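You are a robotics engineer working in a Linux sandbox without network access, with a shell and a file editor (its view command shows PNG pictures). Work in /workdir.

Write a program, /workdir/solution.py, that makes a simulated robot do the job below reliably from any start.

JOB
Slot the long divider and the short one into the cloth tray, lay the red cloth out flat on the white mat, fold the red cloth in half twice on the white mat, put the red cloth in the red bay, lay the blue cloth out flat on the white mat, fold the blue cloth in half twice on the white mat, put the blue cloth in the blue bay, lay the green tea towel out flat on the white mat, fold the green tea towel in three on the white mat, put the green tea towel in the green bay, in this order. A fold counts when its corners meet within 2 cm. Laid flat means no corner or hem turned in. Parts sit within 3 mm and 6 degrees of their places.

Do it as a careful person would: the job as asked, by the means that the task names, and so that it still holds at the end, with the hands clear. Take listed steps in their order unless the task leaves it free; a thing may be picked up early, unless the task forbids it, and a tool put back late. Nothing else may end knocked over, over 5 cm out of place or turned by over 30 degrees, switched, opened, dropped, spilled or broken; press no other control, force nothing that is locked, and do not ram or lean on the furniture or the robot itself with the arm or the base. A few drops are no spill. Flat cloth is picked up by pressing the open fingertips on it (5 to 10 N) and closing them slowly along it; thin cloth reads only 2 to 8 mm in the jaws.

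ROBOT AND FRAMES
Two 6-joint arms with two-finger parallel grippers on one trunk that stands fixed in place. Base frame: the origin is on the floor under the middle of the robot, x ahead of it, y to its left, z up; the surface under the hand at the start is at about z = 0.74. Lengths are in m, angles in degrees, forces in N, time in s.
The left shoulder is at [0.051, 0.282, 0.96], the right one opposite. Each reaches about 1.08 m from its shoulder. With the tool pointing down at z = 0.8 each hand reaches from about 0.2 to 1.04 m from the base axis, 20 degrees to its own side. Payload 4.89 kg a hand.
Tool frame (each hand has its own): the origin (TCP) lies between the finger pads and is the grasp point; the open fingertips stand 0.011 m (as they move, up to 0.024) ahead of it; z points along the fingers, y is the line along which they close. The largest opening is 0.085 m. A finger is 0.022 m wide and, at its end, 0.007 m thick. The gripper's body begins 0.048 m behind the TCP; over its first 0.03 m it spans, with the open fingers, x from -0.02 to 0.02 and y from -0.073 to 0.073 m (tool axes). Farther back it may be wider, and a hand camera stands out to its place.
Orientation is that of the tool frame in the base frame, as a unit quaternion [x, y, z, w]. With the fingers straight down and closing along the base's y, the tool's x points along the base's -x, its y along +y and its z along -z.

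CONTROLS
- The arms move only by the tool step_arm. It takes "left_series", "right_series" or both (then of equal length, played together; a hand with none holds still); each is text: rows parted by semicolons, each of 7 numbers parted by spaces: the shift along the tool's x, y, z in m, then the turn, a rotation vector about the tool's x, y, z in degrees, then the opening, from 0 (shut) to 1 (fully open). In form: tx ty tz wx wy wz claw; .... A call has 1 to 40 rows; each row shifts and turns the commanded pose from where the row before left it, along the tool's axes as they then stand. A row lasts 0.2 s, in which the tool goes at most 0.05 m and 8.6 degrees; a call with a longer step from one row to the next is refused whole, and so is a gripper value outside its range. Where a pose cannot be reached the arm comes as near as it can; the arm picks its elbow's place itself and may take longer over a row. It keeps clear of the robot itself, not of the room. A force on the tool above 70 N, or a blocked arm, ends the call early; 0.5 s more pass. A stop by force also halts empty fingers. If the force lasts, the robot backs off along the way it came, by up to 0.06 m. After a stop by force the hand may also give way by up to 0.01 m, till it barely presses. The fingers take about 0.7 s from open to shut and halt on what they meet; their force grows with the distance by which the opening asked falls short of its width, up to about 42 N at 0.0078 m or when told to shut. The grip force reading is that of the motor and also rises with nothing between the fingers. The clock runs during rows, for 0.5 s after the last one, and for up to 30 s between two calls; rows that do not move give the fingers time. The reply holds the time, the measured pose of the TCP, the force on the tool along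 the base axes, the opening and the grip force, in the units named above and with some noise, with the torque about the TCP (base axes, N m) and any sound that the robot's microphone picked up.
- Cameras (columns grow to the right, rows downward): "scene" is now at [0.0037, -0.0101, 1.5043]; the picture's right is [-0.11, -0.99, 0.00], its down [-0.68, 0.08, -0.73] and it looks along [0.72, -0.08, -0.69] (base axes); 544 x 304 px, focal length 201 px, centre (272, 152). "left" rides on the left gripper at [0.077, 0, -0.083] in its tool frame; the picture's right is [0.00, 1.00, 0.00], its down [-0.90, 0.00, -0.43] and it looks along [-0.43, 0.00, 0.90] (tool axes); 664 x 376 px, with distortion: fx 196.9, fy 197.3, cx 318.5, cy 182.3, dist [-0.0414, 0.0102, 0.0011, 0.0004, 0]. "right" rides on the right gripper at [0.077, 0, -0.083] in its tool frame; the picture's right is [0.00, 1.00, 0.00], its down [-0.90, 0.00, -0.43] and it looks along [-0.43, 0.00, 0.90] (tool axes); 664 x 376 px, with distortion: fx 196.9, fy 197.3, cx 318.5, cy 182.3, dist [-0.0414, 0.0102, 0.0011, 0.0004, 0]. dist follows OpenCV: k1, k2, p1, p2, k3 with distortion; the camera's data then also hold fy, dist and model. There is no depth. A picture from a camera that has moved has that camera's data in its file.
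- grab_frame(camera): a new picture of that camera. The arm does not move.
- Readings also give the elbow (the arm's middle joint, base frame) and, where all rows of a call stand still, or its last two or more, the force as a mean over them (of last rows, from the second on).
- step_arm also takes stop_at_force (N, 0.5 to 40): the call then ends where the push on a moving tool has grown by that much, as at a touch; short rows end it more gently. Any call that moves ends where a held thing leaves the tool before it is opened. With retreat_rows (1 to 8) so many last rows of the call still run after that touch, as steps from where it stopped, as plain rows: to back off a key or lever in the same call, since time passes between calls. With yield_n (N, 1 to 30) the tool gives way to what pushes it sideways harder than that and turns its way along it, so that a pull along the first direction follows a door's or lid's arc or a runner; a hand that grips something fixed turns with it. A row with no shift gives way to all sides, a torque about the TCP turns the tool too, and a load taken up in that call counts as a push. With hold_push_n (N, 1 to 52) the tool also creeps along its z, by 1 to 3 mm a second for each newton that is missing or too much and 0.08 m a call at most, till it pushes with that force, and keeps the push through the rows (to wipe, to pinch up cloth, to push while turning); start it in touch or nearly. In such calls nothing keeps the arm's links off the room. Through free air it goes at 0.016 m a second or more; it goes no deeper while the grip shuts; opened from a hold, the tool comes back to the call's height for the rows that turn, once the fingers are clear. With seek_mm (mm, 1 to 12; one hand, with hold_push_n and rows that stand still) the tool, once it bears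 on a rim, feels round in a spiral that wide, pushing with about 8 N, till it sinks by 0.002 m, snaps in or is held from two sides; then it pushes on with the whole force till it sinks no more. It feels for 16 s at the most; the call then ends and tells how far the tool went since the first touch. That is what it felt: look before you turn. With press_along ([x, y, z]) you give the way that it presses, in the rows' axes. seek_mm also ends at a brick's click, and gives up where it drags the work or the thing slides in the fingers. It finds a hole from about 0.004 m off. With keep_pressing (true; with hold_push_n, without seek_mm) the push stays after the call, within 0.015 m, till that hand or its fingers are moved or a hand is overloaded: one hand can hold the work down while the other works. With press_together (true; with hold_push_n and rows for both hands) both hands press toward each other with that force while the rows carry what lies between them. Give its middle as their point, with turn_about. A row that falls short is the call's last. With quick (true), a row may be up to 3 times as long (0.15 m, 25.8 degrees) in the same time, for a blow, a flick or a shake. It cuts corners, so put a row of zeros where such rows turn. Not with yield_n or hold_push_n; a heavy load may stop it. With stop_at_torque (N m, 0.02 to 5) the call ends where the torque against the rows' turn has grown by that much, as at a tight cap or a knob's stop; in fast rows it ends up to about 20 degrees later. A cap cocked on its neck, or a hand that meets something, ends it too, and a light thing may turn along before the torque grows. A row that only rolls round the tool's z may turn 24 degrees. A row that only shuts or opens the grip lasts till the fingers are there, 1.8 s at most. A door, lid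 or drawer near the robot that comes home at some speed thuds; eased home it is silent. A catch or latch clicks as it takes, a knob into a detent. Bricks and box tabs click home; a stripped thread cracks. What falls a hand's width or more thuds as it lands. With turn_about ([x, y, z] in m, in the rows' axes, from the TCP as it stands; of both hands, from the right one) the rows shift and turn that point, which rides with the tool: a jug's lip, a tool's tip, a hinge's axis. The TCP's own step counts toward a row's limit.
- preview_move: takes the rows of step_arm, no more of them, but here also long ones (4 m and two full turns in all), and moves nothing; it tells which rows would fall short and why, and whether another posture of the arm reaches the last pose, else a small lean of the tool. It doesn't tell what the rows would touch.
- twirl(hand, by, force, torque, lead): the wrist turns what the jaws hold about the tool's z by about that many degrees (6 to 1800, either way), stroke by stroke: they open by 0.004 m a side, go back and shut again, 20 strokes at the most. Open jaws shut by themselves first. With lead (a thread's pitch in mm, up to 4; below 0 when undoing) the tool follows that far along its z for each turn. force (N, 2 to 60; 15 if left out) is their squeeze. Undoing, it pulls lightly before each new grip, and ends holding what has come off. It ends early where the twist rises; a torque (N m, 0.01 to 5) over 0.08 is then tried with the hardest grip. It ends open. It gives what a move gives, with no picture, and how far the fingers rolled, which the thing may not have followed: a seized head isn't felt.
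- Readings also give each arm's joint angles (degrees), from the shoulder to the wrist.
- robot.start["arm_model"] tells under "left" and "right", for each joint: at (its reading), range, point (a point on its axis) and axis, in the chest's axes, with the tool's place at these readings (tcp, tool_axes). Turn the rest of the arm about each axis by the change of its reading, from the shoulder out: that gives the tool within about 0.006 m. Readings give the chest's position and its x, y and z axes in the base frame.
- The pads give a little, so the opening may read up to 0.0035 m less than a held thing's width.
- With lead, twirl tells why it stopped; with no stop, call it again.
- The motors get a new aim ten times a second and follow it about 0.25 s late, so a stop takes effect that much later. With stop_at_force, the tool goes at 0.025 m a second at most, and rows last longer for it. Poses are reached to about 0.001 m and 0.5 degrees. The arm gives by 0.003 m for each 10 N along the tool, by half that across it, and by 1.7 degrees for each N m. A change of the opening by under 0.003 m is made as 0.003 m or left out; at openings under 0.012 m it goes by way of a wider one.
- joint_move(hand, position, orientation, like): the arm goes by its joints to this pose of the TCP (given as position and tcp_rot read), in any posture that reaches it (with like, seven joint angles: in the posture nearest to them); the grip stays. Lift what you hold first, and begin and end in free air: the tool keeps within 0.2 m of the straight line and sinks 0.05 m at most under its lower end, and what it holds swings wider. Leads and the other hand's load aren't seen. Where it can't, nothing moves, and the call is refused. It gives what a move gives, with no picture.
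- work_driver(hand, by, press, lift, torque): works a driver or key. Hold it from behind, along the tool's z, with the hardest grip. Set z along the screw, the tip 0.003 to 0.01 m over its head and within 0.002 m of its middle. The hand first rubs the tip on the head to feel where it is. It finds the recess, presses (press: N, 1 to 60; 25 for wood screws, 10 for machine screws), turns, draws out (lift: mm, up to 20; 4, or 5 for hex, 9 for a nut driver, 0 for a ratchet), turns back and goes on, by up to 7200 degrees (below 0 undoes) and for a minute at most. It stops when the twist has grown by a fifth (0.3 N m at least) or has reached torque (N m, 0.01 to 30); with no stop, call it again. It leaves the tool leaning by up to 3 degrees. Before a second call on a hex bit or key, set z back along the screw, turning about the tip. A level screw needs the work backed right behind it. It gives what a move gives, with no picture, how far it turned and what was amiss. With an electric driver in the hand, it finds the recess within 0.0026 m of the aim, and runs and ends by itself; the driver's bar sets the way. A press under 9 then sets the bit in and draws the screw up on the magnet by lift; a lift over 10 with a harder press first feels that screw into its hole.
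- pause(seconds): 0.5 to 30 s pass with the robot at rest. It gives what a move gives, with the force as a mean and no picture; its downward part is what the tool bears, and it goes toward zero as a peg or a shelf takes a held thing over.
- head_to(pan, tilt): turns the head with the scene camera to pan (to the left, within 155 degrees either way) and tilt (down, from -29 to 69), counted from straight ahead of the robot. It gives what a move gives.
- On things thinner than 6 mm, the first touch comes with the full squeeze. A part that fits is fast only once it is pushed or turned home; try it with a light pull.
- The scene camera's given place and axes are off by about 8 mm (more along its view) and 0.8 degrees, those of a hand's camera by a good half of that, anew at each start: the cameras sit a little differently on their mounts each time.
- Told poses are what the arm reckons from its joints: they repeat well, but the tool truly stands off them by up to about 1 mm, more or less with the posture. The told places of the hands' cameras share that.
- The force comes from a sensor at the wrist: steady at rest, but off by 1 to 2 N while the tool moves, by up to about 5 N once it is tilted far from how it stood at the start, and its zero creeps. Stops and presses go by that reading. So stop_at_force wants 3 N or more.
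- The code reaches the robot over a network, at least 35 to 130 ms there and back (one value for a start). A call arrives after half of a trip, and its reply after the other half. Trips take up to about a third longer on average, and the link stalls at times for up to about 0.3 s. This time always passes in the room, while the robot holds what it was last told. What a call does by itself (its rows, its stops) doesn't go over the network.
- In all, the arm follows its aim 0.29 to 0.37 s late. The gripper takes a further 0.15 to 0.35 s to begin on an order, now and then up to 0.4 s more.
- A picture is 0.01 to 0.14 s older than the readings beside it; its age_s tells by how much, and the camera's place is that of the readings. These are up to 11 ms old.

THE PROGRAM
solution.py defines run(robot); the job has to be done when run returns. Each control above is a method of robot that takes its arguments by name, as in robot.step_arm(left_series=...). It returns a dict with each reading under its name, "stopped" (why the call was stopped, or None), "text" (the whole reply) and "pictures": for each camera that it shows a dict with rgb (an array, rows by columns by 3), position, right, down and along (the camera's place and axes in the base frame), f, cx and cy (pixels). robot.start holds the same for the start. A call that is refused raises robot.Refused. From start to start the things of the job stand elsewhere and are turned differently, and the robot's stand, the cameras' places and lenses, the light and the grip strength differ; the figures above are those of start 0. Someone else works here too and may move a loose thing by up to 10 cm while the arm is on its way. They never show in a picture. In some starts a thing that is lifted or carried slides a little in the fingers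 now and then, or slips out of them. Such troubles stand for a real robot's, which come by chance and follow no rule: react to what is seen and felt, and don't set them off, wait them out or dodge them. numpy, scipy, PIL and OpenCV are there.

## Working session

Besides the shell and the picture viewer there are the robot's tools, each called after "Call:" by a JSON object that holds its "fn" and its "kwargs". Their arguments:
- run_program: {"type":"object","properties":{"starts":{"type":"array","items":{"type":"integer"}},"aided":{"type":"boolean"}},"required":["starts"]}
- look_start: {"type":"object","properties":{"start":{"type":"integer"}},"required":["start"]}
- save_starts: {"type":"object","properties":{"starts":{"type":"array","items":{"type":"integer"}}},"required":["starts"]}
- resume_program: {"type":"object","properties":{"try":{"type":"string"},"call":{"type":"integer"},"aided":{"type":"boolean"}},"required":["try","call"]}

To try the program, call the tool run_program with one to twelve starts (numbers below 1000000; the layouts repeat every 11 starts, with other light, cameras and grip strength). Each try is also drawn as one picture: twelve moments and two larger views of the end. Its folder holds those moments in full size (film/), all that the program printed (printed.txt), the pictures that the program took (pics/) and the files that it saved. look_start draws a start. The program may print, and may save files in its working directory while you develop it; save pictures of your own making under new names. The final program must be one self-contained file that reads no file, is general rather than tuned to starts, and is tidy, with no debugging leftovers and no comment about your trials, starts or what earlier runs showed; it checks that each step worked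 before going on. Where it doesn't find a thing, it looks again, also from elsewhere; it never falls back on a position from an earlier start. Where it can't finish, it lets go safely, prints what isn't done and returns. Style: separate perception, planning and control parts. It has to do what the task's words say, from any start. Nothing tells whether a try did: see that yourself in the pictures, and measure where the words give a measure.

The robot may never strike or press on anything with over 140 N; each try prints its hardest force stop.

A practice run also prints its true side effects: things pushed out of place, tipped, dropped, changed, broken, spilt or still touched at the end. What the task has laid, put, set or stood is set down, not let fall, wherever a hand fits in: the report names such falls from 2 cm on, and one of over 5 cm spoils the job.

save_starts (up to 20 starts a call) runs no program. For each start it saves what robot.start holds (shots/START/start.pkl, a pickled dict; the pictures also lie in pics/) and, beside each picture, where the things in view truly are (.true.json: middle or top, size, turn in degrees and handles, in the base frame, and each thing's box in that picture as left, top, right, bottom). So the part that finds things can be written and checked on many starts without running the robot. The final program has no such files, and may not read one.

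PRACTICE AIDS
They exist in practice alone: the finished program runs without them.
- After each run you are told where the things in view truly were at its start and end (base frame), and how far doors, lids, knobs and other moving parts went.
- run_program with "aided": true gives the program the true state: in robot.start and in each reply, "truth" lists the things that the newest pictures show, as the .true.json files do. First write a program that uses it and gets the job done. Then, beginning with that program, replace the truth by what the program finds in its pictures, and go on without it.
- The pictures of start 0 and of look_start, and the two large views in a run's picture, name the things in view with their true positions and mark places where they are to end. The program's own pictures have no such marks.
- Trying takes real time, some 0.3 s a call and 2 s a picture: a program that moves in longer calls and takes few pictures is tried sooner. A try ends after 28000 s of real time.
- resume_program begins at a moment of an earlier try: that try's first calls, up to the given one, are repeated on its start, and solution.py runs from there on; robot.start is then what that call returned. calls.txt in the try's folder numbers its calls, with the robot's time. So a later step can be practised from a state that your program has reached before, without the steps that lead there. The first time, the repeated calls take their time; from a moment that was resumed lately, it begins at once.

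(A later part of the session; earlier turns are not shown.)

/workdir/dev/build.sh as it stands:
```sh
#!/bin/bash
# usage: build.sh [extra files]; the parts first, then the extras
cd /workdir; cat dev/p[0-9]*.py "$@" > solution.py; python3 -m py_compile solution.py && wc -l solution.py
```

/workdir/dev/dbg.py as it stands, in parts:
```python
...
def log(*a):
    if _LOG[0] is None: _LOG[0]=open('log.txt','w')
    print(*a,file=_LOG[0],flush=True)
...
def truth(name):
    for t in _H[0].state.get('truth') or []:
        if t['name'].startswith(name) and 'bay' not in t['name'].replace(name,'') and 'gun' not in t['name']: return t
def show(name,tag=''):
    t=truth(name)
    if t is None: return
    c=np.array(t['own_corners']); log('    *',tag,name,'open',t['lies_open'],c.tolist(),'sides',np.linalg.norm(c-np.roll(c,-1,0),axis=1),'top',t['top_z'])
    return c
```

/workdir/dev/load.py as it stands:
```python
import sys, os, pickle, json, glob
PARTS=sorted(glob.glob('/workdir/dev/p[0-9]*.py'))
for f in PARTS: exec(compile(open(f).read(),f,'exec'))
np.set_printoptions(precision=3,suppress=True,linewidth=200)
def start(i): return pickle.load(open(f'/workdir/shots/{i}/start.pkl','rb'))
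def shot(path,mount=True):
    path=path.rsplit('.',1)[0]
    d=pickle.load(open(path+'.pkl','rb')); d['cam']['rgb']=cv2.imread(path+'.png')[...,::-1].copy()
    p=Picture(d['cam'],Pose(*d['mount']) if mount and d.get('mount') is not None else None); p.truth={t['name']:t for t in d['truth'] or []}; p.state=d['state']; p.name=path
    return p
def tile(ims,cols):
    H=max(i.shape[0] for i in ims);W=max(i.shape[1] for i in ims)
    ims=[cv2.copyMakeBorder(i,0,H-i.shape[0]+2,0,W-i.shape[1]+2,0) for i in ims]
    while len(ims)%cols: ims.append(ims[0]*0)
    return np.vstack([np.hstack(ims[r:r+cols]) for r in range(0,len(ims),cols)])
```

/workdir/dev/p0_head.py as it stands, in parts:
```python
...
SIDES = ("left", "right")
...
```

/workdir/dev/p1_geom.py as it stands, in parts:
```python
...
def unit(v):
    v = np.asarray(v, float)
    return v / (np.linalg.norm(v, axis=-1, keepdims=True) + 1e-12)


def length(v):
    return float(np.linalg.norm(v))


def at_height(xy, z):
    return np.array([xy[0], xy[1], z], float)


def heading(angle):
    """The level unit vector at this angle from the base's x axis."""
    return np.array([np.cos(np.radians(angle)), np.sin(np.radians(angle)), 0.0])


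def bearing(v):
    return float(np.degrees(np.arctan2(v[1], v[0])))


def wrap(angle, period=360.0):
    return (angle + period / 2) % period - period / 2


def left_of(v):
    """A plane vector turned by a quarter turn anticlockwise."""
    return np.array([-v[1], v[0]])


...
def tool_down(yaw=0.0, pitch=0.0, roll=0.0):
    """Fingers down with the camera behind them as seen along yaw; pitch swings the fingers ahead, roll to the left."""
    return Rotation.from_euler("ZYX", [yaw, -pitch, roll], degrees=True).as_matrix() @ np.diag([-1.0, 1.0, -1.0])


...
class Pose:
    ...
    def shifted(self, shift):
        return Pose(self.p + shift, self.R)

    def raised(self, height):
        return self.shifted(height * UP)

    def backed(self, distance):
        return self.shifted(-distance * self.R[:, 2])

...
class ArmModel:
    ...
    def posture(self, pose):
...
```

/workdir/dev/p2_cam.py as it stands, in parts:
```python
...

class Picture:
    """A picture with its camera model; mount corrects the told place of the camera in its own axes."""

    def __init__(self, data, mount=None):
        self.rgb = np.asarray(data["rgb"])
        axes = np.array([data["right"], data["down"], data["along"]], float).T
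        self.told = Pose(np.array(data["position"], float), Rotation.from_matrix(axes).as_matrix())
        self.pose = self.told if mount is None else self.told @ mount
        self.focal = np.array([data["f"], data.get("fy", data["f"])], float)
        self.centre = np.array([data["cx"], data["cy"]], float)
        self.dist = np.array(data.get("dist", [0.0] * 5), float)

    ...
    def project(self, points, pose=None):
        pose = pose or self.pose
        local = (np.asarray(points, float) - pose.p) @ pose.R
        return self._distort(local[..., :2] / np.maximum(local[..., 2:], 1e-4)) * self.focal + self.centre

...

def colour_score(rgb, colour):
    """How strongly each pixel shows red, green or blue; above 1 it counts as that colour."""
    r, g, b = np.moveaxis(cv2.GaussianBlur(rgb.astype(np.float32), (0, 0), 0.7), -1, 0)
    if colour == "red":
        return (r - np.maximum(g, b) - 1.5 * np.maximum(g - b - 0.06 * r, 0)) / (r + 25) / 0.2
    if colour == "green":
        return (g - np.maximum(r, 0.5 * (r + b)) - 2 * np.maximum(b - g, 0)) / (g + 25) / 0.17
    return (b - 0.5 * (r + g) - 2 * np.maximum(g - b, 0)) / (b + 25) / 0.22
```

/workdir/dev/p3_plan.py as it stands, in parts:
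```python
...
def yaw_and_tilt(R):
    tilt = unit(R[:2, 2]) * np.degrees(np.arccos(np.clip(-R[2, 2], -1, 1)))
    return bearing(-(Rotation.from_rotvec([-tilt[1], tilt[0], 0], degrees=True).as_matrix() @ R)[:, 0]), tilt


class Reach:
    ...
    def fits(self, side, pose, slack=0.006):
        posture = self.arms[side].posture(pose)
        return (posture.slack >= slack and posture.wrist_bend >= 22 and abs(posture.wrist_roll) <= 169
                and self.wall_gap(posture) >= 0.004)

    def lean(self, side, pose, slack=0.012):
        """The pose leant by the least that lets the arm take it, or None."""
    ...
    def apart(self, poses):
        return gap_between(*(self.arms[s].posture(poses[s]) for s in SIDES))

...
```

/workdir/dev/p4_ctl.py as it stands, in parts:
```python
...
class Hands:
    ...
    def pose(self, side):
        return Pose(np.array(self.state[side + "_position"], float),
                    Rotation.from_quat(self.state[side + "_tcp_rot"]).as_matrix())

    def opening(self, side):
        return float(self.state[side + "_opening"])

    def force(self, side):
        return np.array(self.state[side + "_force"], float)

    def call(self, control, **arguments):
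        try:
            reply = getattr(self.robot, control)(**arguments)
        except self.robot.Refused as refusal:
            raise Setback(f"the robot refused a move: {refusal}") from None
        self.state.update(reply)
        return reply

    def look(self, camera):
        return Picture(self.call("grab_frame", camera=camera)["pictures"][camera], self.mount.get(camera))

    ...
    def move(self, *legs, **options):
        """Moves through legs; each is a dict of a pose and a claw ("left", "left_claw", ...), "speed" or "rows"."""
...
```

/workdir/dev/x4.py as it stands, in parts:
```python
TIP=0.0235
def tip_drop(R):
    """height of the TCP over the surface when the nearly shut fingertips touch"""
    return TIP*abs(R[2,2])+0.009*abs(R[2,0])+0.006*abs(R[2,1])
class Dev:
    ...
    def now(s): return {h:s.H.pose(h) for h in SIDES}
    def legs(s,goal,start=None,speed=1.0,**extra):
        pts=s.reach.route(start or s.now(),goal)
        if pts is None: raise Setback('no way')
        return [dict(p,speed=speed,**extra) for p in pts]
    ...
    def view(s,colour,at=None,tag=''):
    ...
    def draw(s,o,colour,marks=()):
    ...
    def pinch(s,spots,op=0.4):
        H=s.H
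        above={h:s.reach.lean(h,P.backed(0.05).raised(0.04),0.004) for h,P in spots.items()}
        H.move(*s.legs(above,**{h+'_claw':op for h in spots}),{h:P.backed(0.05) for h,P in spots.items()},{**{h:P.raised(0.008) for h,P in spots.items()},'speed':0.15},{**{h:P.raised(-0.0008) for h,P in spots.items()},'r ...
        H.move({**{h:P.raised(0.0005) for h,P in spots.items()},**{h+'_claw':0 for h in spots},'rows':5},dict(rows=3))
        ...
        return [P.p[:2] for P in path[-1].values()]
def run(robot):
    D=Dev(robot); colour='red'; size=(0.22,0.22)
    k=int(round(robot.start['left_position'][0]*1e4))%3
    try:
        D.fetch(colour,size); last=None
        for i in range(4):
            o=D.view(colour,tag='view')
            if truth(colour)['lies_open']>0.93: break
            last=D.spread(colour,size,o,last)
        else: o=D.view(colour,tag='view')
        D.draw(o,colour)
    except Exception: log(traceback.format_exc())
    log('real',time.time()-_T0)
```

View /workdir/v/a.png

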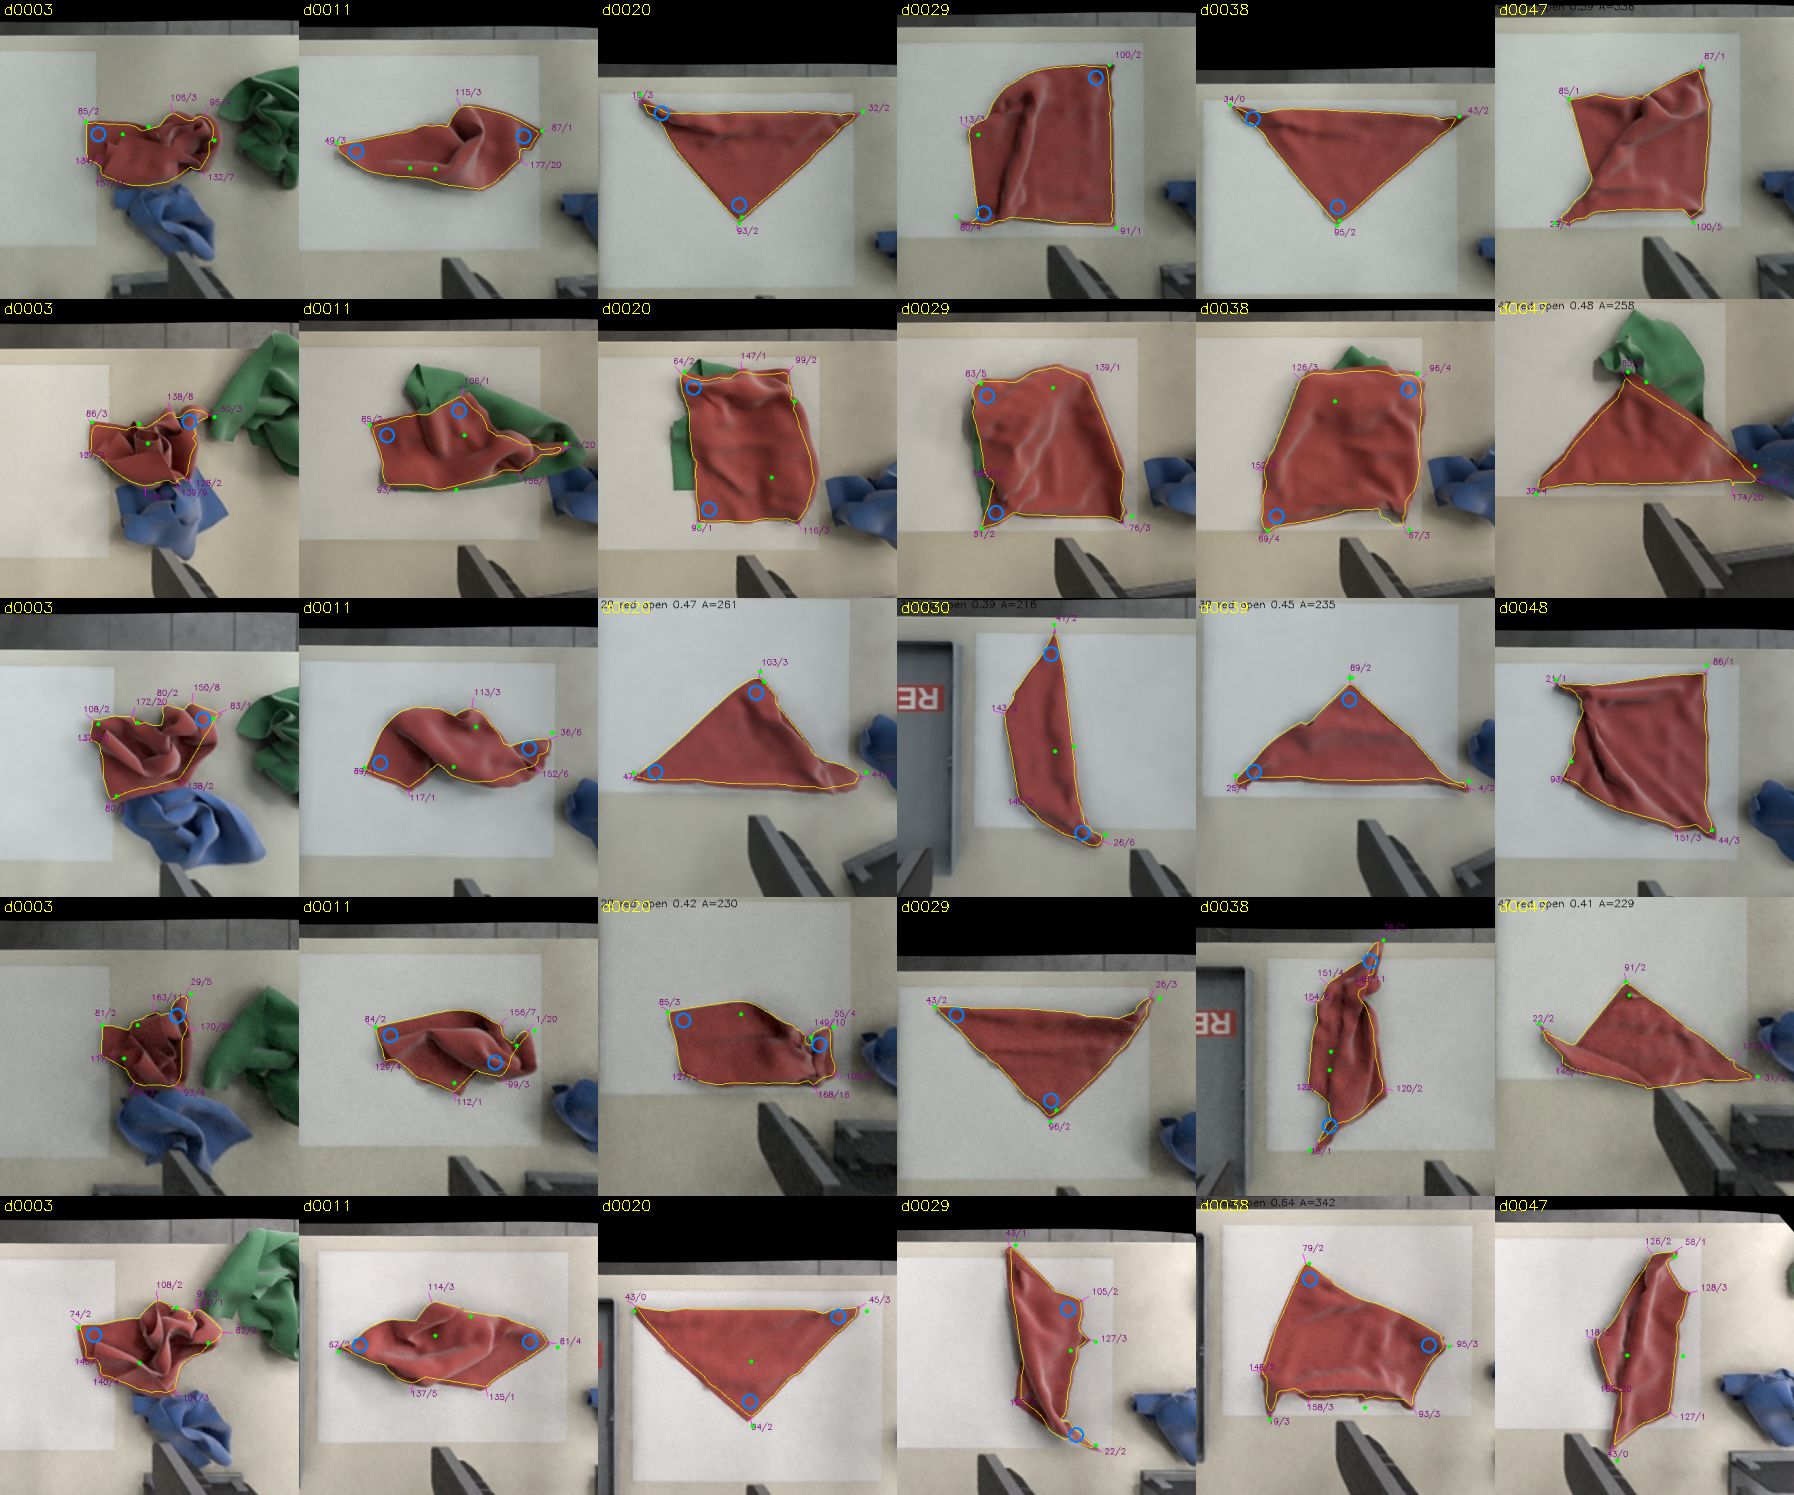

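```bash
cd /workdir; sed -n 24,50p runs/007_start0/log.txt | cut -c1-230; head -32 runs/007_start0/calls.txt | cut -c1-100 | tail -14
```

```text
    * laid red open 0.4 [[0.63, 0.11, 0.767], [0.788, -0.064, 0.745], [0.619, -0.207, 0.767], [0.779, -0.059, 0.745]] sides [0.236 0.222 0.219 0.226] top 0.772
[17] step_arm  5s t=43.5 l:[0.635 0.084 0.846] o=0.0422 F=[-0.2, 0.5, -0.2] r:[ 0.635 -0.185  0.846] o=0.0432 F=[0.5, -0.2, -1.3] 
[18] step_arm  2s t=46.9 l:[0.741 0.084 0.989] o=0.0851 F=[-0.3, 0.5, -0.1] r:[ 0.74  -0.187  0.989] o=0.0851 F=[0.2, -0.8, -0.8] 
[19] grab_frame left 1s t=46.9 
[20] grab_frame right 1s t=46.9 
    * view red open 0.48 [[0.624, 0.119, 0.746], [0.788, -0.063, 0.745], [0.599, -0.208, 0.743], [0.779, -0.059, 0.745]] sides [0.245 0.238 0.234 0.236] top 0.769
   pair 1.8317594672607445 0.38874661181126313 50.033815882499226
[21] step_arm  4s t=51.0 l:[ 0.761 -0.064  0.767] o=0.034 F=[-0.5, 0.3, 4.5] r:[ 0.626 -0.176  0.766] o=0.034 F=[0.2, -0.1, 1.8] 
[22] step_arm  38s t=64.3 l:[ 0.761 -0.063  0.768] o=0.0017 F=[-2.3, 1.1, 10.1] r:[ 0.626 -0.177  0.766] o=0.0023 F=[1.4, -0.8, 1.4] 
[23] step_arm  14s t=67.9 l:[0.621 0.04  1.017] o=0.0013 F=[-0.8, -0.6, 0.5] r:[ 0.621 -0.138  1.02 ] o=0.0023 F=[0.4, 0.0, -1.0] 
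    * lifted red open 0.14 [[0.603, 0.005, 0.763], [0.634, -0.165, 0.829], [0.624, -0.17, 0.999], [0.637, 0.052, 0.99]] sides [0.185 0.17  0.223 0.234] top 1.023
[24] step_arm  3s t=69.1 l:[0.621 0.042 1.018] o=0.0013 F=[-0.7, -1.9, 0.5] r:[ 0.622 -0.141  1.021] o=0.0023 F=[0.6, 2.0, -0.8] stopped in row 3 (right hand): the force on the tool changed by as much as was asked; the commanded p
    * stretched red open 0.13 [[0.601, 0.005, 0.763], [0.612, -0.163, 0.825], [0.625, -0.173, 0.999], [0.637, 0.054, 0.99]] sides [0.179 0.175 0.227 0.235] top 1.023
   span 0.17883164386943523
[25] step_arm  13s t=73.5 l:[0.85  0.043 0.777] o=0.0013 F=[-0.6, -0.9, 1.0] r:[ 0.849 -0.138  0.776] o=0.0023 F=[0.7, 0.8, -0.8] 
    * laid red open 0.7 [[0.629, 0.058, 0.756], [0.732, -0.137, 0.743], [0.852, -0.17, 0.754], [0.867, 0.054, 0.75]] sides [0.221 0.125 0.225 0.238] top 0.784
[26] step_arm  4s t=75.8 l:[0.85  0.04  0.846] o=0.0419 F=[-0.2, -0.6, 0.2] r:[ 0.85  -0.14   0.846] o=0.0422 F=[0.5, -0.4, -0.6] 
[27] step_arm  3s t=79.6 l:[0.74  0.084 0.99 ] o=0.0851 F=[-0.6, -0.9, 0.2] r:[ 0.741 -0.185  0.99 ] o=0.0851 F=[0.5, -0.1, -0.8] 
[28] grab_frame left 1s t=79.6 
[29] grab_frame right 1s t=79.6 
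    * view red open 0.75 [[0.629, 0.056, 0.758], [0.732, -0.137, 0.743], [0.852, -0.169, 0.75], [0.869, 0.066, 0.743]] sides [0.219 0.124 0.236 0.241] top 0.774
   pair 0.6588344838012418 0.4319528376674404 -50.36341710811436
[30] step_arm  4s t=83.8 l:[0.648 0.036 0.766] o=0.034 F=[-0.9, 0.6, 4.1] r:[ 0.847 -0.13   0.766] o=0.0347 F=[0.0, -0.5, 4.2] 
[31] step_arm  6s t=86.2 l:[0.648 0.035 0.767] o=0.0033 F=[0.5, 0.5, 6.2] r:[ 0.847 -0.13   0.767] o=0.0026 F=[-0.5, -1.0, 6.7] 
[32] step_arm  12s t=89.5 l:[0.741 0.079 1.018] o=0.0033 F=[-0.1, -0.1, 1.1] r:[ 0.739 -0.179  1.018] o=0.0026 F=[1.4, -0.2, -0.9] 
    * lifted red open 0.16 [[0.743, 0.101, 1.016], [0.718, -0.071, 0.847], [0.726, -0.22, 1.004], [0.76, -0.08, 0.856]] sides [0.242 0.217 0.207 0.242] top 1.026
[33] step_arm  4s t=90.9 l:[0.74  0.086 1.022] o=0.0033 F=[0.1, 0.5, -0.5] r:[ 0.74  -0.185  1.021] o=0.0026 F=[0.8, -0.1, -0.5] 
19 46.9 s grab_frame
20 47.0 s grab_frame
21 51.0 s step_arm
22 64.3 s step_arm
23 67.9 s step_arm
24 69.1 s step_arm
25 73.5 s step_arm
26 75.8 s step_arm
27 79.6 s step_arm
28 79.7 s grab_frame
29 79.8 s grab_frame
30 83.8 s step_arm
31 86.2 s step_arm
32 89.5 s step_arm
```

```bash
cd /workdir; python3 - <<'E'
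s=open('dev/x4.py').read()
open('dev/devlib.py','w').write(s[:s.index('def run(robot)')])
E
cat > dev/x5.py <<'E'
def scene(D,tag=''):
    D.H.look('scene')
def hem_round(D,colour,i,j,along=0.014,inw=0.022,rate=1.0,shots=True):
    s=D;H=D.H
    c=np.array(truth(colour)['own_corners'])[:,:2]; cen=np.array(truth(colour)['centre'][:2])
    a,b=c[i],c[j]; u=unit(b-a); n=left_of(u); n=n*np.sign(n@(cen-a))
    A=a+u*along+n*inw; B=b-u*along+n*inw
    best=None
    for l,r in ((A,B),(B,A)):
        spin=wrap(90-bearing(l-r))
        for fl,fr in itertools.product((0,180),(0,180)):
            g={}
            for h,p,f in (('left',l,fl),('right',r,fr)):
                yaw=bearing(u)+f; sg=np.sign(heading(yaw)[:2]@(p-s.reach.arms[h].base[:2]))
                for pitch in (0,8,16,24,32):
                    R=tool_down(yaw,sg*pitch); P=Pose(at_height(p,s.z+tip_drop(R)),R)
                    if s.reach.fits(h,P) and s.reach.fits(h,P.backed(0.05)) and abs(s.reach.arms[h].posture(P).wrist_roll+spin)<160: g[h]=P; break
            if len(g)==2 and s.reach.apart(g)>0.008:
                cost=abs(spin)
                if best is None or cost<best[0]: best=(cost,g,spin)
    _,spots,spin=best; log('spin',spin)
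    s.pinch(spots)
    L,R=spots['left'].p,spots['right'].p; span=length((L-R)[:2]); mid=(L+R)[:2]/2
    body=np.sign((cen-mid)@-left_of(unit((L-R)[:2])))
    yaws={h:yaw_and_tilt(P.R)[0] for h,P in spots.items()}
    def pair(c,z,share=1.0,span=span):
        u=heading(90-spin*(1-share))[:2]
        return {h:s.reach.lean(h,Pose(at_height(c+sg*u*span/2,z),tool_down(yaws[h]+spin*share))) for h,sg in (('left',1),('right',-1))}
    top=s.z+0.28
    xs,xe=(0.86,0.645) if body>0 else (0.62,0.835)
    c0=np.array([0.72,s.work[1]])
    H.move(*[dict(pair(mid+(c0-mid)*k**2,s.z+0.025+(top-s.z-0.025)*k,k**2),speed=0.18) for k in np.linspace(0.125,1,8)],dict(rows=4)); show(colour,'lifted')
    if shots: scene(D)
    y=s.work[1]
    path=[pair(np.array([xs,y]),top)]+[pair(np.array([xs+(xe-xs)*k,y]),top-0.04+(s.z+0.034-top+0.04)*k) for k in np.linspace(0,1,6)]
    H.move(*[dict(p,speed=0.15) for p in path]); show(colour,'laid')
    H.move(dict(left_claw=0.5,right_claw=0.5),dict(rows=2),{h:P.backed(0.07) for h,P in path[-1].items()})
    D.draw(D.view(colour,tag='view'),colour)
def run(robot):
    D=Dev(robot); s=D; H=D.H; colour='red'
    H.claw={h:0 for h in SIDES}
    try:
        H.call('head_to',pan=-5,tilt=42); scene(D)
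        n=s.now()
        H.move({h:P.shifted(np.array([0.1,0,0.04])) for h,P in n.items()},dict(rows=5)); show(colour); scene(D)
        H.move(n,dict(rows=3))
        H.move(dict({h:Pose(at_height([0.85,P.p[1]],0.777),P.R) for h,P in n.items()},speed=0.15))
        H.move(dict(left_claw=0.5,right_claw=0.5),dict(rows=2),{h:P.backed(0.07) for h,P in s.now().items()})
        D.draw(D.view(colour,tag='view'),colour)
        hem_round(D,colour,0,3)
        hem_round(D,colour,1,2)
    except Exception: log(traceback.format_exc())
    log('real',time.time()-_T0)
E
dev/build.sh dev/dbg.py dev/devlib.py dev/x5.py
```

```text
722 solution.py
```

Call:
{"fn": "resume_program", "kwargs": {"try": "007_start0", "call": 24, "aided": true}}

```text
start 0: the program ran to its end; ended at 132 s after 28 calls; force stops 0; side effects: none; picture: runs/008_start0/film.png
truly, at the start (base frame, m): long divider middle [1.071, 0.129, 0.765], turned 50.0 degrees; short divider middle [0.936, 0.209, 0.771], turned -85.0 degrees; red cloth middle [0.74, 0.204, 0.755], its own corners [[0.727, 0.285, 0.741], [0.707, 0.188, 0.753], [0.7, 0.096, 0.743], [0.718, 0.15, 0.743]], 27% lying open; white mat top [0.74, -0.08, 0.742], turned -90.0 degrees; red bay top [0.692, -0.37, 0.744], turned -90.0 degrees; blue cloth middle [0.834, 0.211, 0.757], its own corners [[0.847, 0.188, 0.741], [0.799, 0.135, 0.75], [0.886, 0.243, 0.766], [0.883, 0.247, 0.741]], 18% lying open; blue bay top [0.692, -0.53, 0.744], turned -90.0 degrees; green tea towel middle [0.708, 0.374, 0.757], its own corners [[0.766, 0.448, 0.751], [0.744, 0.371, 0.741], [0.687, 0.29, 0.745], [0.659, 0.414, 0.741]], 21% lying open; green bay top [0.851, -0.45, 0.744], turned -90.0 degrees; divider stand middle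 [0.958, 0.21, 0.751], turned -85.0 degrees; cloth tray middle [0.77, -0.45, 0.757], turned -90.0 degrees; red tape gun middle [0.764, 0.554, 0.769], turned 10.0 degrees
truly, at the end (base frame, m): long divider middle [1.071, 0.129, 0.765], turned 50.0 degrees; short divider middle [0.936, 0.209, 0.771], turned -85.0 degrees; red cloth middle [0.751, -0.053, 0.744], its own corners [[0.674, -0.177, 0.743], [0.865, -0.172, 0.744], [0.861, 0.073, 0.744], [0.675, 0.069, 0.745]], 87% lying open; white mat top [0.74, -0.08, 0.742], turned -90.0 degrees; red bay top [0.692, -0.37, 0.744], turned -90.0 degrees; blue cloth middle [0.834, 0.211, 0.757], its own corners [[0.847, 0.188, 0.741], [0.799, 0.135, 0.75], [0.885, 0.243, 0.765], [0.883, 0.248, 0.741]], 18% lying open; blue bay top [0.692, -0.53, 0.744], turned -90.0 degrees; green tea towel middle [0.708, 0.374, 0.757], its own corners [[0.766, 0.448, 0.751], [0.744, 0.371, 0.741], [0.687, 0.29, 0.745], [0.659, 0.414, 0.741]], 21% lying open; green bay top [0.851, -0.45, 0.744], turned -90.0 degrees; divider stand middle [0.958, 0.21, 0.751], turned -85.0 degrees; cloth tray middle [0.77, -0.45, 0.757], turned -90.0 degrees
```

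```bash
cd /workdir; grep -v '^\[' runs/008_start0/log.txt | cut -c1-200; python3 - <<'E'
exec(open('dev/load.py').read())
ims=[]
for f in sorted(glob.glob('runs/008_start0/g*scene.png')):
    im=cv2.imread(f)[60:250,180:370]; im=cv2.resize(im,(440,440),interpolation=cv2.INTER_CUBIC); ims.append((255*(im/255)**0.7).astype(np.uint8))
ims+=[cv2.imread(f) for f in sorted(glob.glob('runs/008_start0/d*.png'))]
cv2.imwrite('v/a.png',tile(ims,4))
E
```

```text
    *  red open 0.14 [[0.687, 0.009, 0.805], [0.72, -0.161, 0.865], [0.724, -0.173, 1.039], [0.737, 0.054, 1.031]] sides [0.183 0.174 0.228 0.236] top 1.063
    * view red open 0.68 [[0.626, 0.041, 0.75], [0.766, -0.109, 0.743], [0.877, -0.161, 0.75], [0.869, 0.067, 0.743]] sides [0.205 0.123 0.228 0.244] top 0.778
spin 83.8928218883949
    * lifted red open 0.12 [[0.712, -0.175, 0.986], [0.723, -0.168, 0.785], [0.72, 0.075, 0.786], [0.718, 0.07, 0.983]] sides [0.201 0.243 0.197 0.245] top 1.006
    * laid red open 0.9 [[0.635, -0.176, 0.744], [0.855, -0.171, 0.743], [0.854, 0.075, 0.748], [0.647, 0.071, 0.742]] sides [0.22  0.246 0.207 0.247] top 0.764
    * view red open 0.98 [[0.612, -0.173, 0.744], [0.855, -0.171, 0.743], [0.854, 0.074, 0.748], [0.614, 0.072, 0.743]] sides [0.243 0.245 0.24  0.245] top 0.751
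spin -0.23385902587330065
    * lifted red open 0.14 [[0.711, -0.18, 0.786], [0.733, -0.165, 0.98], [0.719, 0.071, 0.993], [0.704, 0.066, 0.787]] sides [0.196 0.237 0.207 0.246] top 1.006
    * laid red open 0.78 [[0.674, -0.177, 0.743], [0.85, -0.165, 0.743], [0.835, 0.072, 0.751], [0.675, 0.07, 0.744]] sides [0.176 0.238 0.16  0.247] top 0.766
    * view red open 0.87 [[0.674, -0.177, 0.743], [0.865, -0.172, 0.744], [0.861, 0.073, 0.744], [0.675, 0.069, 0.745]] sides [0.191 0.245 0.186 0.246] top 0.752
real 274.3176341056824
```

View /workdir/v/a.png

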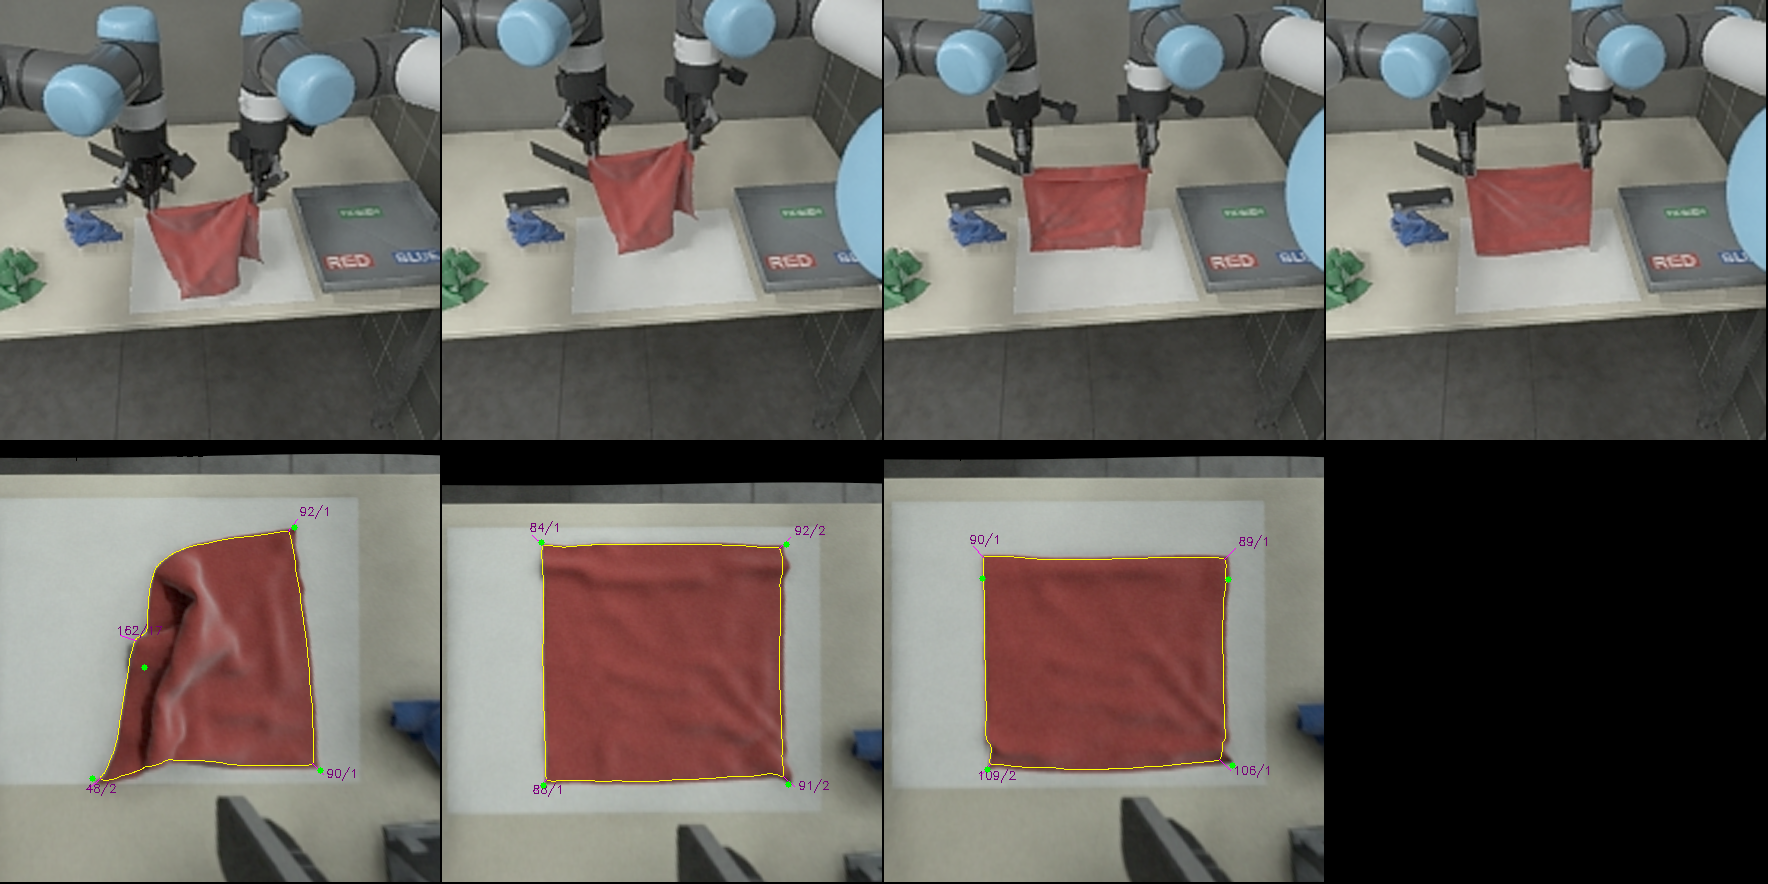

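```bash
cd /workdir; cat > dev/x6.py <<'E'
def run(robot):
    D=Dev(robot); s=D; H=D.H; colour='red'
    try:
        H.move({'right':Pose(np.array([0.55,-0.3,1.0]),H.pose('right').R)})
        for dz,along,op in ((0.006,0.02,0.4),(0.0045,0.02,0.4),(0.003,0.02,0.4),(0.002,0.02,0.4),(0.001,0.02,0.4),(0.0,0.02,0.4),(-0.0015,0.02,0.4)):
            c=np.array(truth(colour)['own_corners'])
            i,j=min(((0,2),(1,3)),key=lambda p:length(c[p[0]]-c[p[1]]))
            ends=[c[k,:2] for k in range(4) if k not in (i,j)]
            a=(c[i,:2]+c[j,:2])/2; e=max(ends,key=lambda q:q[1]); f=min(ends,key=lambda q:q[1])
            u=unit(e-a); n=left_of(u); n*=np.sign(n@(f-a))
            p=a+u*along+n*0.026
            yaw=wrap(bearing(u)+30,180)-30
            P=Pose(at_height(p,s.z+TIP+dz),tool_down(yaw))
            H.move(*s.legs({'left':P.raised(0.05)},left_claw=op),dict(rows=3))
            F0=H.force('left')
            H.move(dict(left=P.raised(0.008),speed=0.15),dict(left=P.raised(-0.0008),rows=2),dict(rows=4))
            F1=H.force('left')
            H.move(dict(left=P.raised(0.0003),left_claw=0,rows=5),dict(rows=4))
            F2=H.force('left'); o=H.opening('left')
            H.move(dict(left=P.raised(0.06),speed=0.1),dict(rows=2))
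            c=np.array(truth(colour)['own_corners'])
            log('  ** dz',dz,'F',round((F1-F0)[2],1),round((F2-F0)[2],1),'open',o,'corners z',c[[i,j],2],'apart',round(length(c[i]-c[j]),3))
            H.move(dict(left=P.raised(0.006),speed=0.1),dict(left_claw=0.5),dict(rows=2),dict(left=P.raised(0.06)))
        D.draw(D.view(colour,tag='view'),colour)
    except Exception: log(traceback.format_exc())
    log('real',time.time()-_T0)
E
dev/build.sh dev/dbg.py dev/devlib.py dev/x6.py
```

```text
695 solution.py
```

Call:
{"fn": "resume_program", "kwargs": {"try": "007_start0", "call": 20, "aided": true}}

```text
start 0: the program ran to its end; ended at 145 s after 39 calls; force stops 0; side effects: none; picture: runs/009_start0/film.png
truly, at the start (base frame, m): long divider middle [1.071, 0.129, 0.765], turned 50.0 degrees; short divider middle [0.936, 0.209, 0.771], turned -85.0 degrees; red cloth middle [0.74, 0.204, 0.755], its own corners [[0.727, 0.285, 0.741], [0.707, 0.188, 0.753], [0.7, 0.096, 0.743], [0.718, 0.15, 0.743]], 27% lying open; white mat top [0.74, -0.08, 0.742], turned -90.0 degrees; red bay top [0.692, -0.37, 0.744], turned -90.0 degrees; blue cloth middle [0.834, 0.211, 0.757], its own corners [[0.847, 0.188, 0.741], [0.799, 0.135, 0.75], [0.886, 0.243, 0.766], [0.883, 0.247, 0.741]], 18% lying open; blue bay top [0.692, -0.53, 0.744], turned -90.0 degrees; green tea towel middle [0.708, 0.374, 0.757], its own corners [[0.766, 0.448, 0.751], [0.744, 0.371, 0.741], [0.687, 0.29, 0.745], [0.659, 0.414, 0.741]], 21% lying open; green bay top [0.851, -0.45, 0.744], turned -90.0 degrees; divider stand middle [0.958, 0.21, 0.751], turned -85.0 degrees; cloth tray middle [0.77, -0.45, 0.757], turned -90.0 degrees; red tape gun middle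 [0.764, 0.554, 0.769], turned 10.0 degrees
truly, at the end (base frame, m): long divider middle [1.071, 0.129, 0.765], turned 50.0 degrees; short divider middle [0.936, 0.209, 0.771], turned -85.0 degrees; red cloth middle [0.702, -0.054, 0.749], its own corners [[0.641, 0.112, 0.758], [0.788, -0.07, 0.744], [0.738, -0.21, 0.745], [0.742, -0.076, 0.744]], 45% lying open; white mat top [0.74, -0.08, 0.742], turned -90.0 degrees; red bay top [0.692, -0.37, 0.744], turned -90.0 degrees; blue cloth middle [0.834, 0.211, 0.757], its own corners [[0.847, 0.188, 0.741], [0.799, 0.135, 0.75], [0.885, 0.243, 0.765], [0.883, 0.248, 0.741]], 18% lying open; blue bay top [0.692, -0.53, 0.744], turned -90.0 degrees; green tea towel middle [0.708, 0.374, 0.757], its own corners [[0.766, 0.448, 0.751], [0.744, 0.371, 0.741], [0.687, 0.29, 0.745], [0.659, 0.414, 0.741]], 21% lying open; green bay top [0.851, -0.45, 0.744], turned -90.0 degrees; divider stand middle [0.958, 0.21, 0.751], turned -85.0 degrees; cloth tray middle [0.77, -0.45, 0.757], turned -90.0 degrees
```

Call:
{"fn": "resume_program", "kwargs": {"try": "007_start3", "call": 20, "aided": true}}

```text
start 3: the program ran to its end; ended at 172 s after 39 calls; force stops 0; side effects: none; picture: runs/010_start3/film.png
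truly, at the start (base frame, m): long divider middle [1.009, 0.194, 0.771], turned -65.0 degrees; short divider middle [0.969, 0.175, 0.771], turned -65.0 degrees; red cloth middle [0.712, 0.169, 0.758], its own corners [[0.68, 0.255, 0.741], [0.686, 0.144, 0.749], [0.688, 0.086, 0.743], [0.794, 0.113, 0.741]], 29% lying open; white mat top [0.74, -0.08, 0.742], turned -90.0 degrees; red bay top [0.692, -0.37, 0.744], turned -90.0 degrees; blue cloth middle [0.818, 0.21, 0.755], its own corners [[0.849, 0.194, 0.741], [0.799, 0.12, 0.764], [0.832, 0.149, 0.747], [0.861, 0.31, 0.741]], 31% lying open; blue bay top [0.692, -0.53, 0.744], turned -90.0 degrees; green tea towel middle [0.708, 0.374, 0.757], its own corners [[0.766, 0.448, 0.751], [0.744, 0.371, 0.741], [0.687, 0.29, 0.745], [0.659, 0.414, 0.741]], 21% lying open; red tape gun middle [0.764, 0.554, 0.769], turned 10.0 degrees
truly, at the end (base frame, m): long divider middle [1.009, 0.194, 0.771], turned -65.0 degrees; short divider middle [0.969, 0.175, 0.771], turned -65.0 degrees; red cloth middle [0.766, -0.01, 0.752], its own corners [[0.81, 0.131, 0.741], [0.711, -0.001, 0.743], [0.69, -0.145, 0.747], [0.728, -0.001, 0.755]], 41% lying open; white mat top [0.74, -0.08, 0.742], turned -90.0 degrees; red bay top [0.692, -0.37, 0.744], turned -90.0 degrees; blue cloth middle [0.818, 0.21, 0.755], its own corners [[0.849, 0.194, 0.741], [0.799, 0.119, 0.764], [0.832, 0.149, 0.747], [0.861, 0.31, 0.741]], 31% lying open; blue bay top [0.692, -0.53, 0.744], turned -90.0 degrees; green tea towel middle [0.708, 0.374, 0.757], its own corners [[0.766, 0.448, 0.751], [0.744, 0.371, 0.741], [0.687, 0.29, 0.745], [0.659, 0.414, 0.741]], 21% lying open; green bay top [0.851, -0.45, 0.744], turned -90.0 degrees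; cloth tray middle [0.77, -0.45, 0.757], turned -90.0 degrees; divider stand middle [0.989, 0.185, 0.751], turned -65.0 degrees
```

```bash
cd /workdir; for r in runs/009* runs/010*; do echo $r; grep -v '^\[' $r/log.txt | cut -c1-200; ls -l --time-style=full-iso $r/log.txt; done
```

```text
runs/009_start0
  ** dz 0.006 F 0.2 0.2 open 0.0 corners z [0.745 0.745] apart 0.01
  ** dz 0.0045 F 0.2 0.2 open 0.0 corners z [0.745 0.745] apart 0.009
  ** dz 0.003 F 0.6 -0.2 open 0.002 corners z [0.745 0.791] apart 0.053
  ** dz 0.002 F 3.0 6.6 open 0.0033 corners z [0.744 0.783] apart 0.048
  ** dz 0.001 F 3.1 6.8 open 0.0026 corners z [0.744 0.8  ] apart 0.075
  ** dz 0.0 F 5.9 12.4 open 0.0026 corners z [0.745 0.756] apart 0.052
  ** dz -0.0015 F 8.4 17.5 open 0.0023 corners z [0.744 0.79 ] apart 0.068
    * view red open 0.45 [[0.641, 0.112, 0.758], [0.788, -0.07, 0.744], [0.738, -0.21, 0.745], [0.742, -0.076, 0.744]] sides [0.234 0.149 0.134 0.214] top 0.776
real 307.10675978660583
-rw-r--r-- 1 agent agent 3718 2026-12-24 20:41:55.619656671 +0000 runs/009_start0/log.txt
runs/010_start3
  ** dz 0.006 F 0.9 0.9 open 0.0023 corners z [0.799 0.745] apart 0.054
  ** dz 0.0045 F 0.4 2.6 open 0.0023 corners z [0.802 0.744] apart 0.058
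  ** dz 0.003 F 2.5 2.9 open 0.0057 corners z [0.743 0.783] apart 0.041
  ** dz 0.002 F 5.0 8.7 open 0.0076 corners z [0.743 0.771] apart 0.032
  ** dz 0.001 F 5.8 11.3 open 0.0072 corners z [0.743 0.765] apart 0.036
  ** dz 0.0 F 6.7 12.5 open 0.0027 corners z [0.758 0.803] apart 0.047
  ** dz -0.0015 F 12.2 20.8 open 0.0042 corners z [0.743 0.783] apart 0.043
    * view red open 0.41 [[0.81, 0.131, 0.741], [0.711, -0.001, 0.743], [0.69, -0.145, 0.747], [0.728, -0.001, 0.755]] sides [0.165 0.146 0.149 0.156] top 0.782
real 424.13744854927063
-rw-r--r-- 1 agent agent 3753 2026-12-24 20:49:53.843674150 +0000 runs/010_start3/log.txt
```

```bash
cd /workdir; grep -h "stopped in row" runs/007_start0/log.txt | head -1 | cut -c100-400; python3 - <<'E'
exec(open('dev/load.py').read())
ims=[]
for s in (0,1,2,3,5,6,8,9):
    for cam in ('0002_left','0003_right'):
        p=shot(f'runs/007_start{s}/g{cam}')
        f=p.rgb.reshape(-1,3).astype(float); v=f.min(1); w=np.median(f[v>=np.percentile(v,94)],0)
        out=[]
        for n in ('red cloth','blue cloth','green tea towel'):
            t=p.truth.get(n)
            if t:
                px=p.project(np.array(t['centre'])+[0,0,0.01]).astype(int); 
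                if 6<px[0]<658 and 6<px[1]<370: out.append((np.median(p.rgb[px[1]-5:px[1]+6,px[0]-5:px[0]+6].reshape(-1,3),0)/w*100).round())
        print(s,cam[5:],w,*out)
E
```

```text
] o=0.0023 F=[0.6, 2.0, -0.8] stopped in row 3 (right hand): the force on the tool changed by as much as was asked; the commanded pose now lies on the row's line, as far along as the tool got
0 left [183. 182. 166.] [52. 20. 20.] [22. 29. 46.] [20. 37. 27.]
0 right [163. 170. 162.] [52. 19. 18.] [20. 25. 40.] [ 6. 16.  9.]
1 left [169. 163. 146.] [45. 18. 18.] [20. 31. 53.] [3. 7. 3.]
1 right [201. 195. 180.] [38. 13. 12.] [19. 27. 44.] [19. 28. 22.]
2 left [175. 171. 158.] [37. 12. 11.] [18. 25. 41.] [14. 26. 17.]
2 right [198. 203. 198.] [10.  1.  1.] [23. 31. 47.] [ 8. 18. 11.]
3 left [172. 168. 159.] [66. 27. 27.] [19. 24. 38.] [19. 36. 25.]
3 right [190. 199. 200.] [34. 12. 11.] [ 5.  9. 18.] [18. 36. 24.]
5 left [179. 175. 161.] [40. 15. 15.] [20. 29. 45.] [ 9. 19. 12.]
5 right [144. 147. 142.] [27.  7.  7.] [14. 17. 25.] [ 7. 17. 11.]
6 left [255. 255. 253.] [42. 17. 16.] [26. 33. 50.] [11. 20. 14.]
6 right [223. 224. 220.] [14.  7.  7.] [27. 33. 49.] [11. 18. 14.]
8 left [213. 212. 207.] [72. 28. 28.] [25. 35. 54.] [27. 47. 33.]
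8 right [219. 215. 211.] [44. 17. 16.] [28. 33. 47.] [19. 31. 21.]
9 left [172. 164. 152.] [44. 16. 16.] [26. 39. 66.] [19. 36. 24.]
9 right [193. 189. 175.] [21.  6.  5.] [20. 23. 35.] [11. 22. 14.]
```

```bash
cd /workdir; python3 - <<'E'
s=open('dev/p2_cam.py').read()
s=s[:s.index('def colour_score')]
s=s.replace('''        self.rgb = np.asarray(data["rgb"])
''','''        self.rgb = white_balanced(np.asarray(data["rgb"]))
''')
s=s.replace('''class Picture:''','''def white_balanced(rgb):
    """The picture scaled so that the whitest of its bright surfaces reads 200 in each channel."""
    coarse = cv2.blur(rgb, (7, 7))[::3, ::3].reshape(-1, 3).astype(float)
    bright = coarse[coarse.min(axis=1) >= 0.78 * np.percentile(coarse.min(axis=1), 97)]
    coolness = bright[:, 2] / (bright[:, 0] + 1)
    white = np.median(bright[coolness >= np.percentile(coolness, 75)], axis=0)
    return (rgb * (200 / np.maximum(white, 20))).astype(np.float32)


class Picture:''')
s+='''def colour_score(rgb, colour):
    """How strongly each pixel of a white-balanced picture shows red, green or blue; above 1 it counts as that colour."""
    r, g, b = np.moveaxis(cv2.GaussianBlur(rgb, (0, 0), 0.7), -1, 0)
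    if colour == "red":
        return (r - np.maximum(g, b) - 1.5 * np.maximum(g - b - 0.06 * r, 0)) / (8 + 0.24 * np.minimum(r, 95))
    if colour == "green":
        return (g - np.maximum(r, 0.5 * (r + b)) - 2 * np.maximum(b - g, 0)) / (4 + 0.14 * np.minimum(g, 70))
    return (b - 0.5 * (r + g) - 2 * np.maximum(g - b, 0)) / (6 + 0.15 * np.minimum(b, 90))

'''
open('dev/p2_cam.py','w').write(s)
E
python3 - <<'E'
exec(open('/workdir/dev/load.py').read())
ims=[]
for s in (0,1,2,3,5,6,8,9):
    for cam in ('0002_left','0003_right'):
        p=shot(f'/workdir/runs/007_start{s}/g{cam}')
        im=np.clip(p.rgb,0,255).astype(np.uint8)[...,::-1].copy()
        for c,col in (('red',(0,255,255)),('green',(255,0,255)),('blue',(0,128,255))):
            m=(colour_score(p.rgb,c)>1).astype(np.uint8)
            im[(cv2.dilate(m,np.ones((3,3),np.uint8))>m)]=col
        ims.append(im[:260,110:560])
cv2.imwrite('/workdir/v/a.png',tile(ims,4))
E
```

```text
(no output)
```

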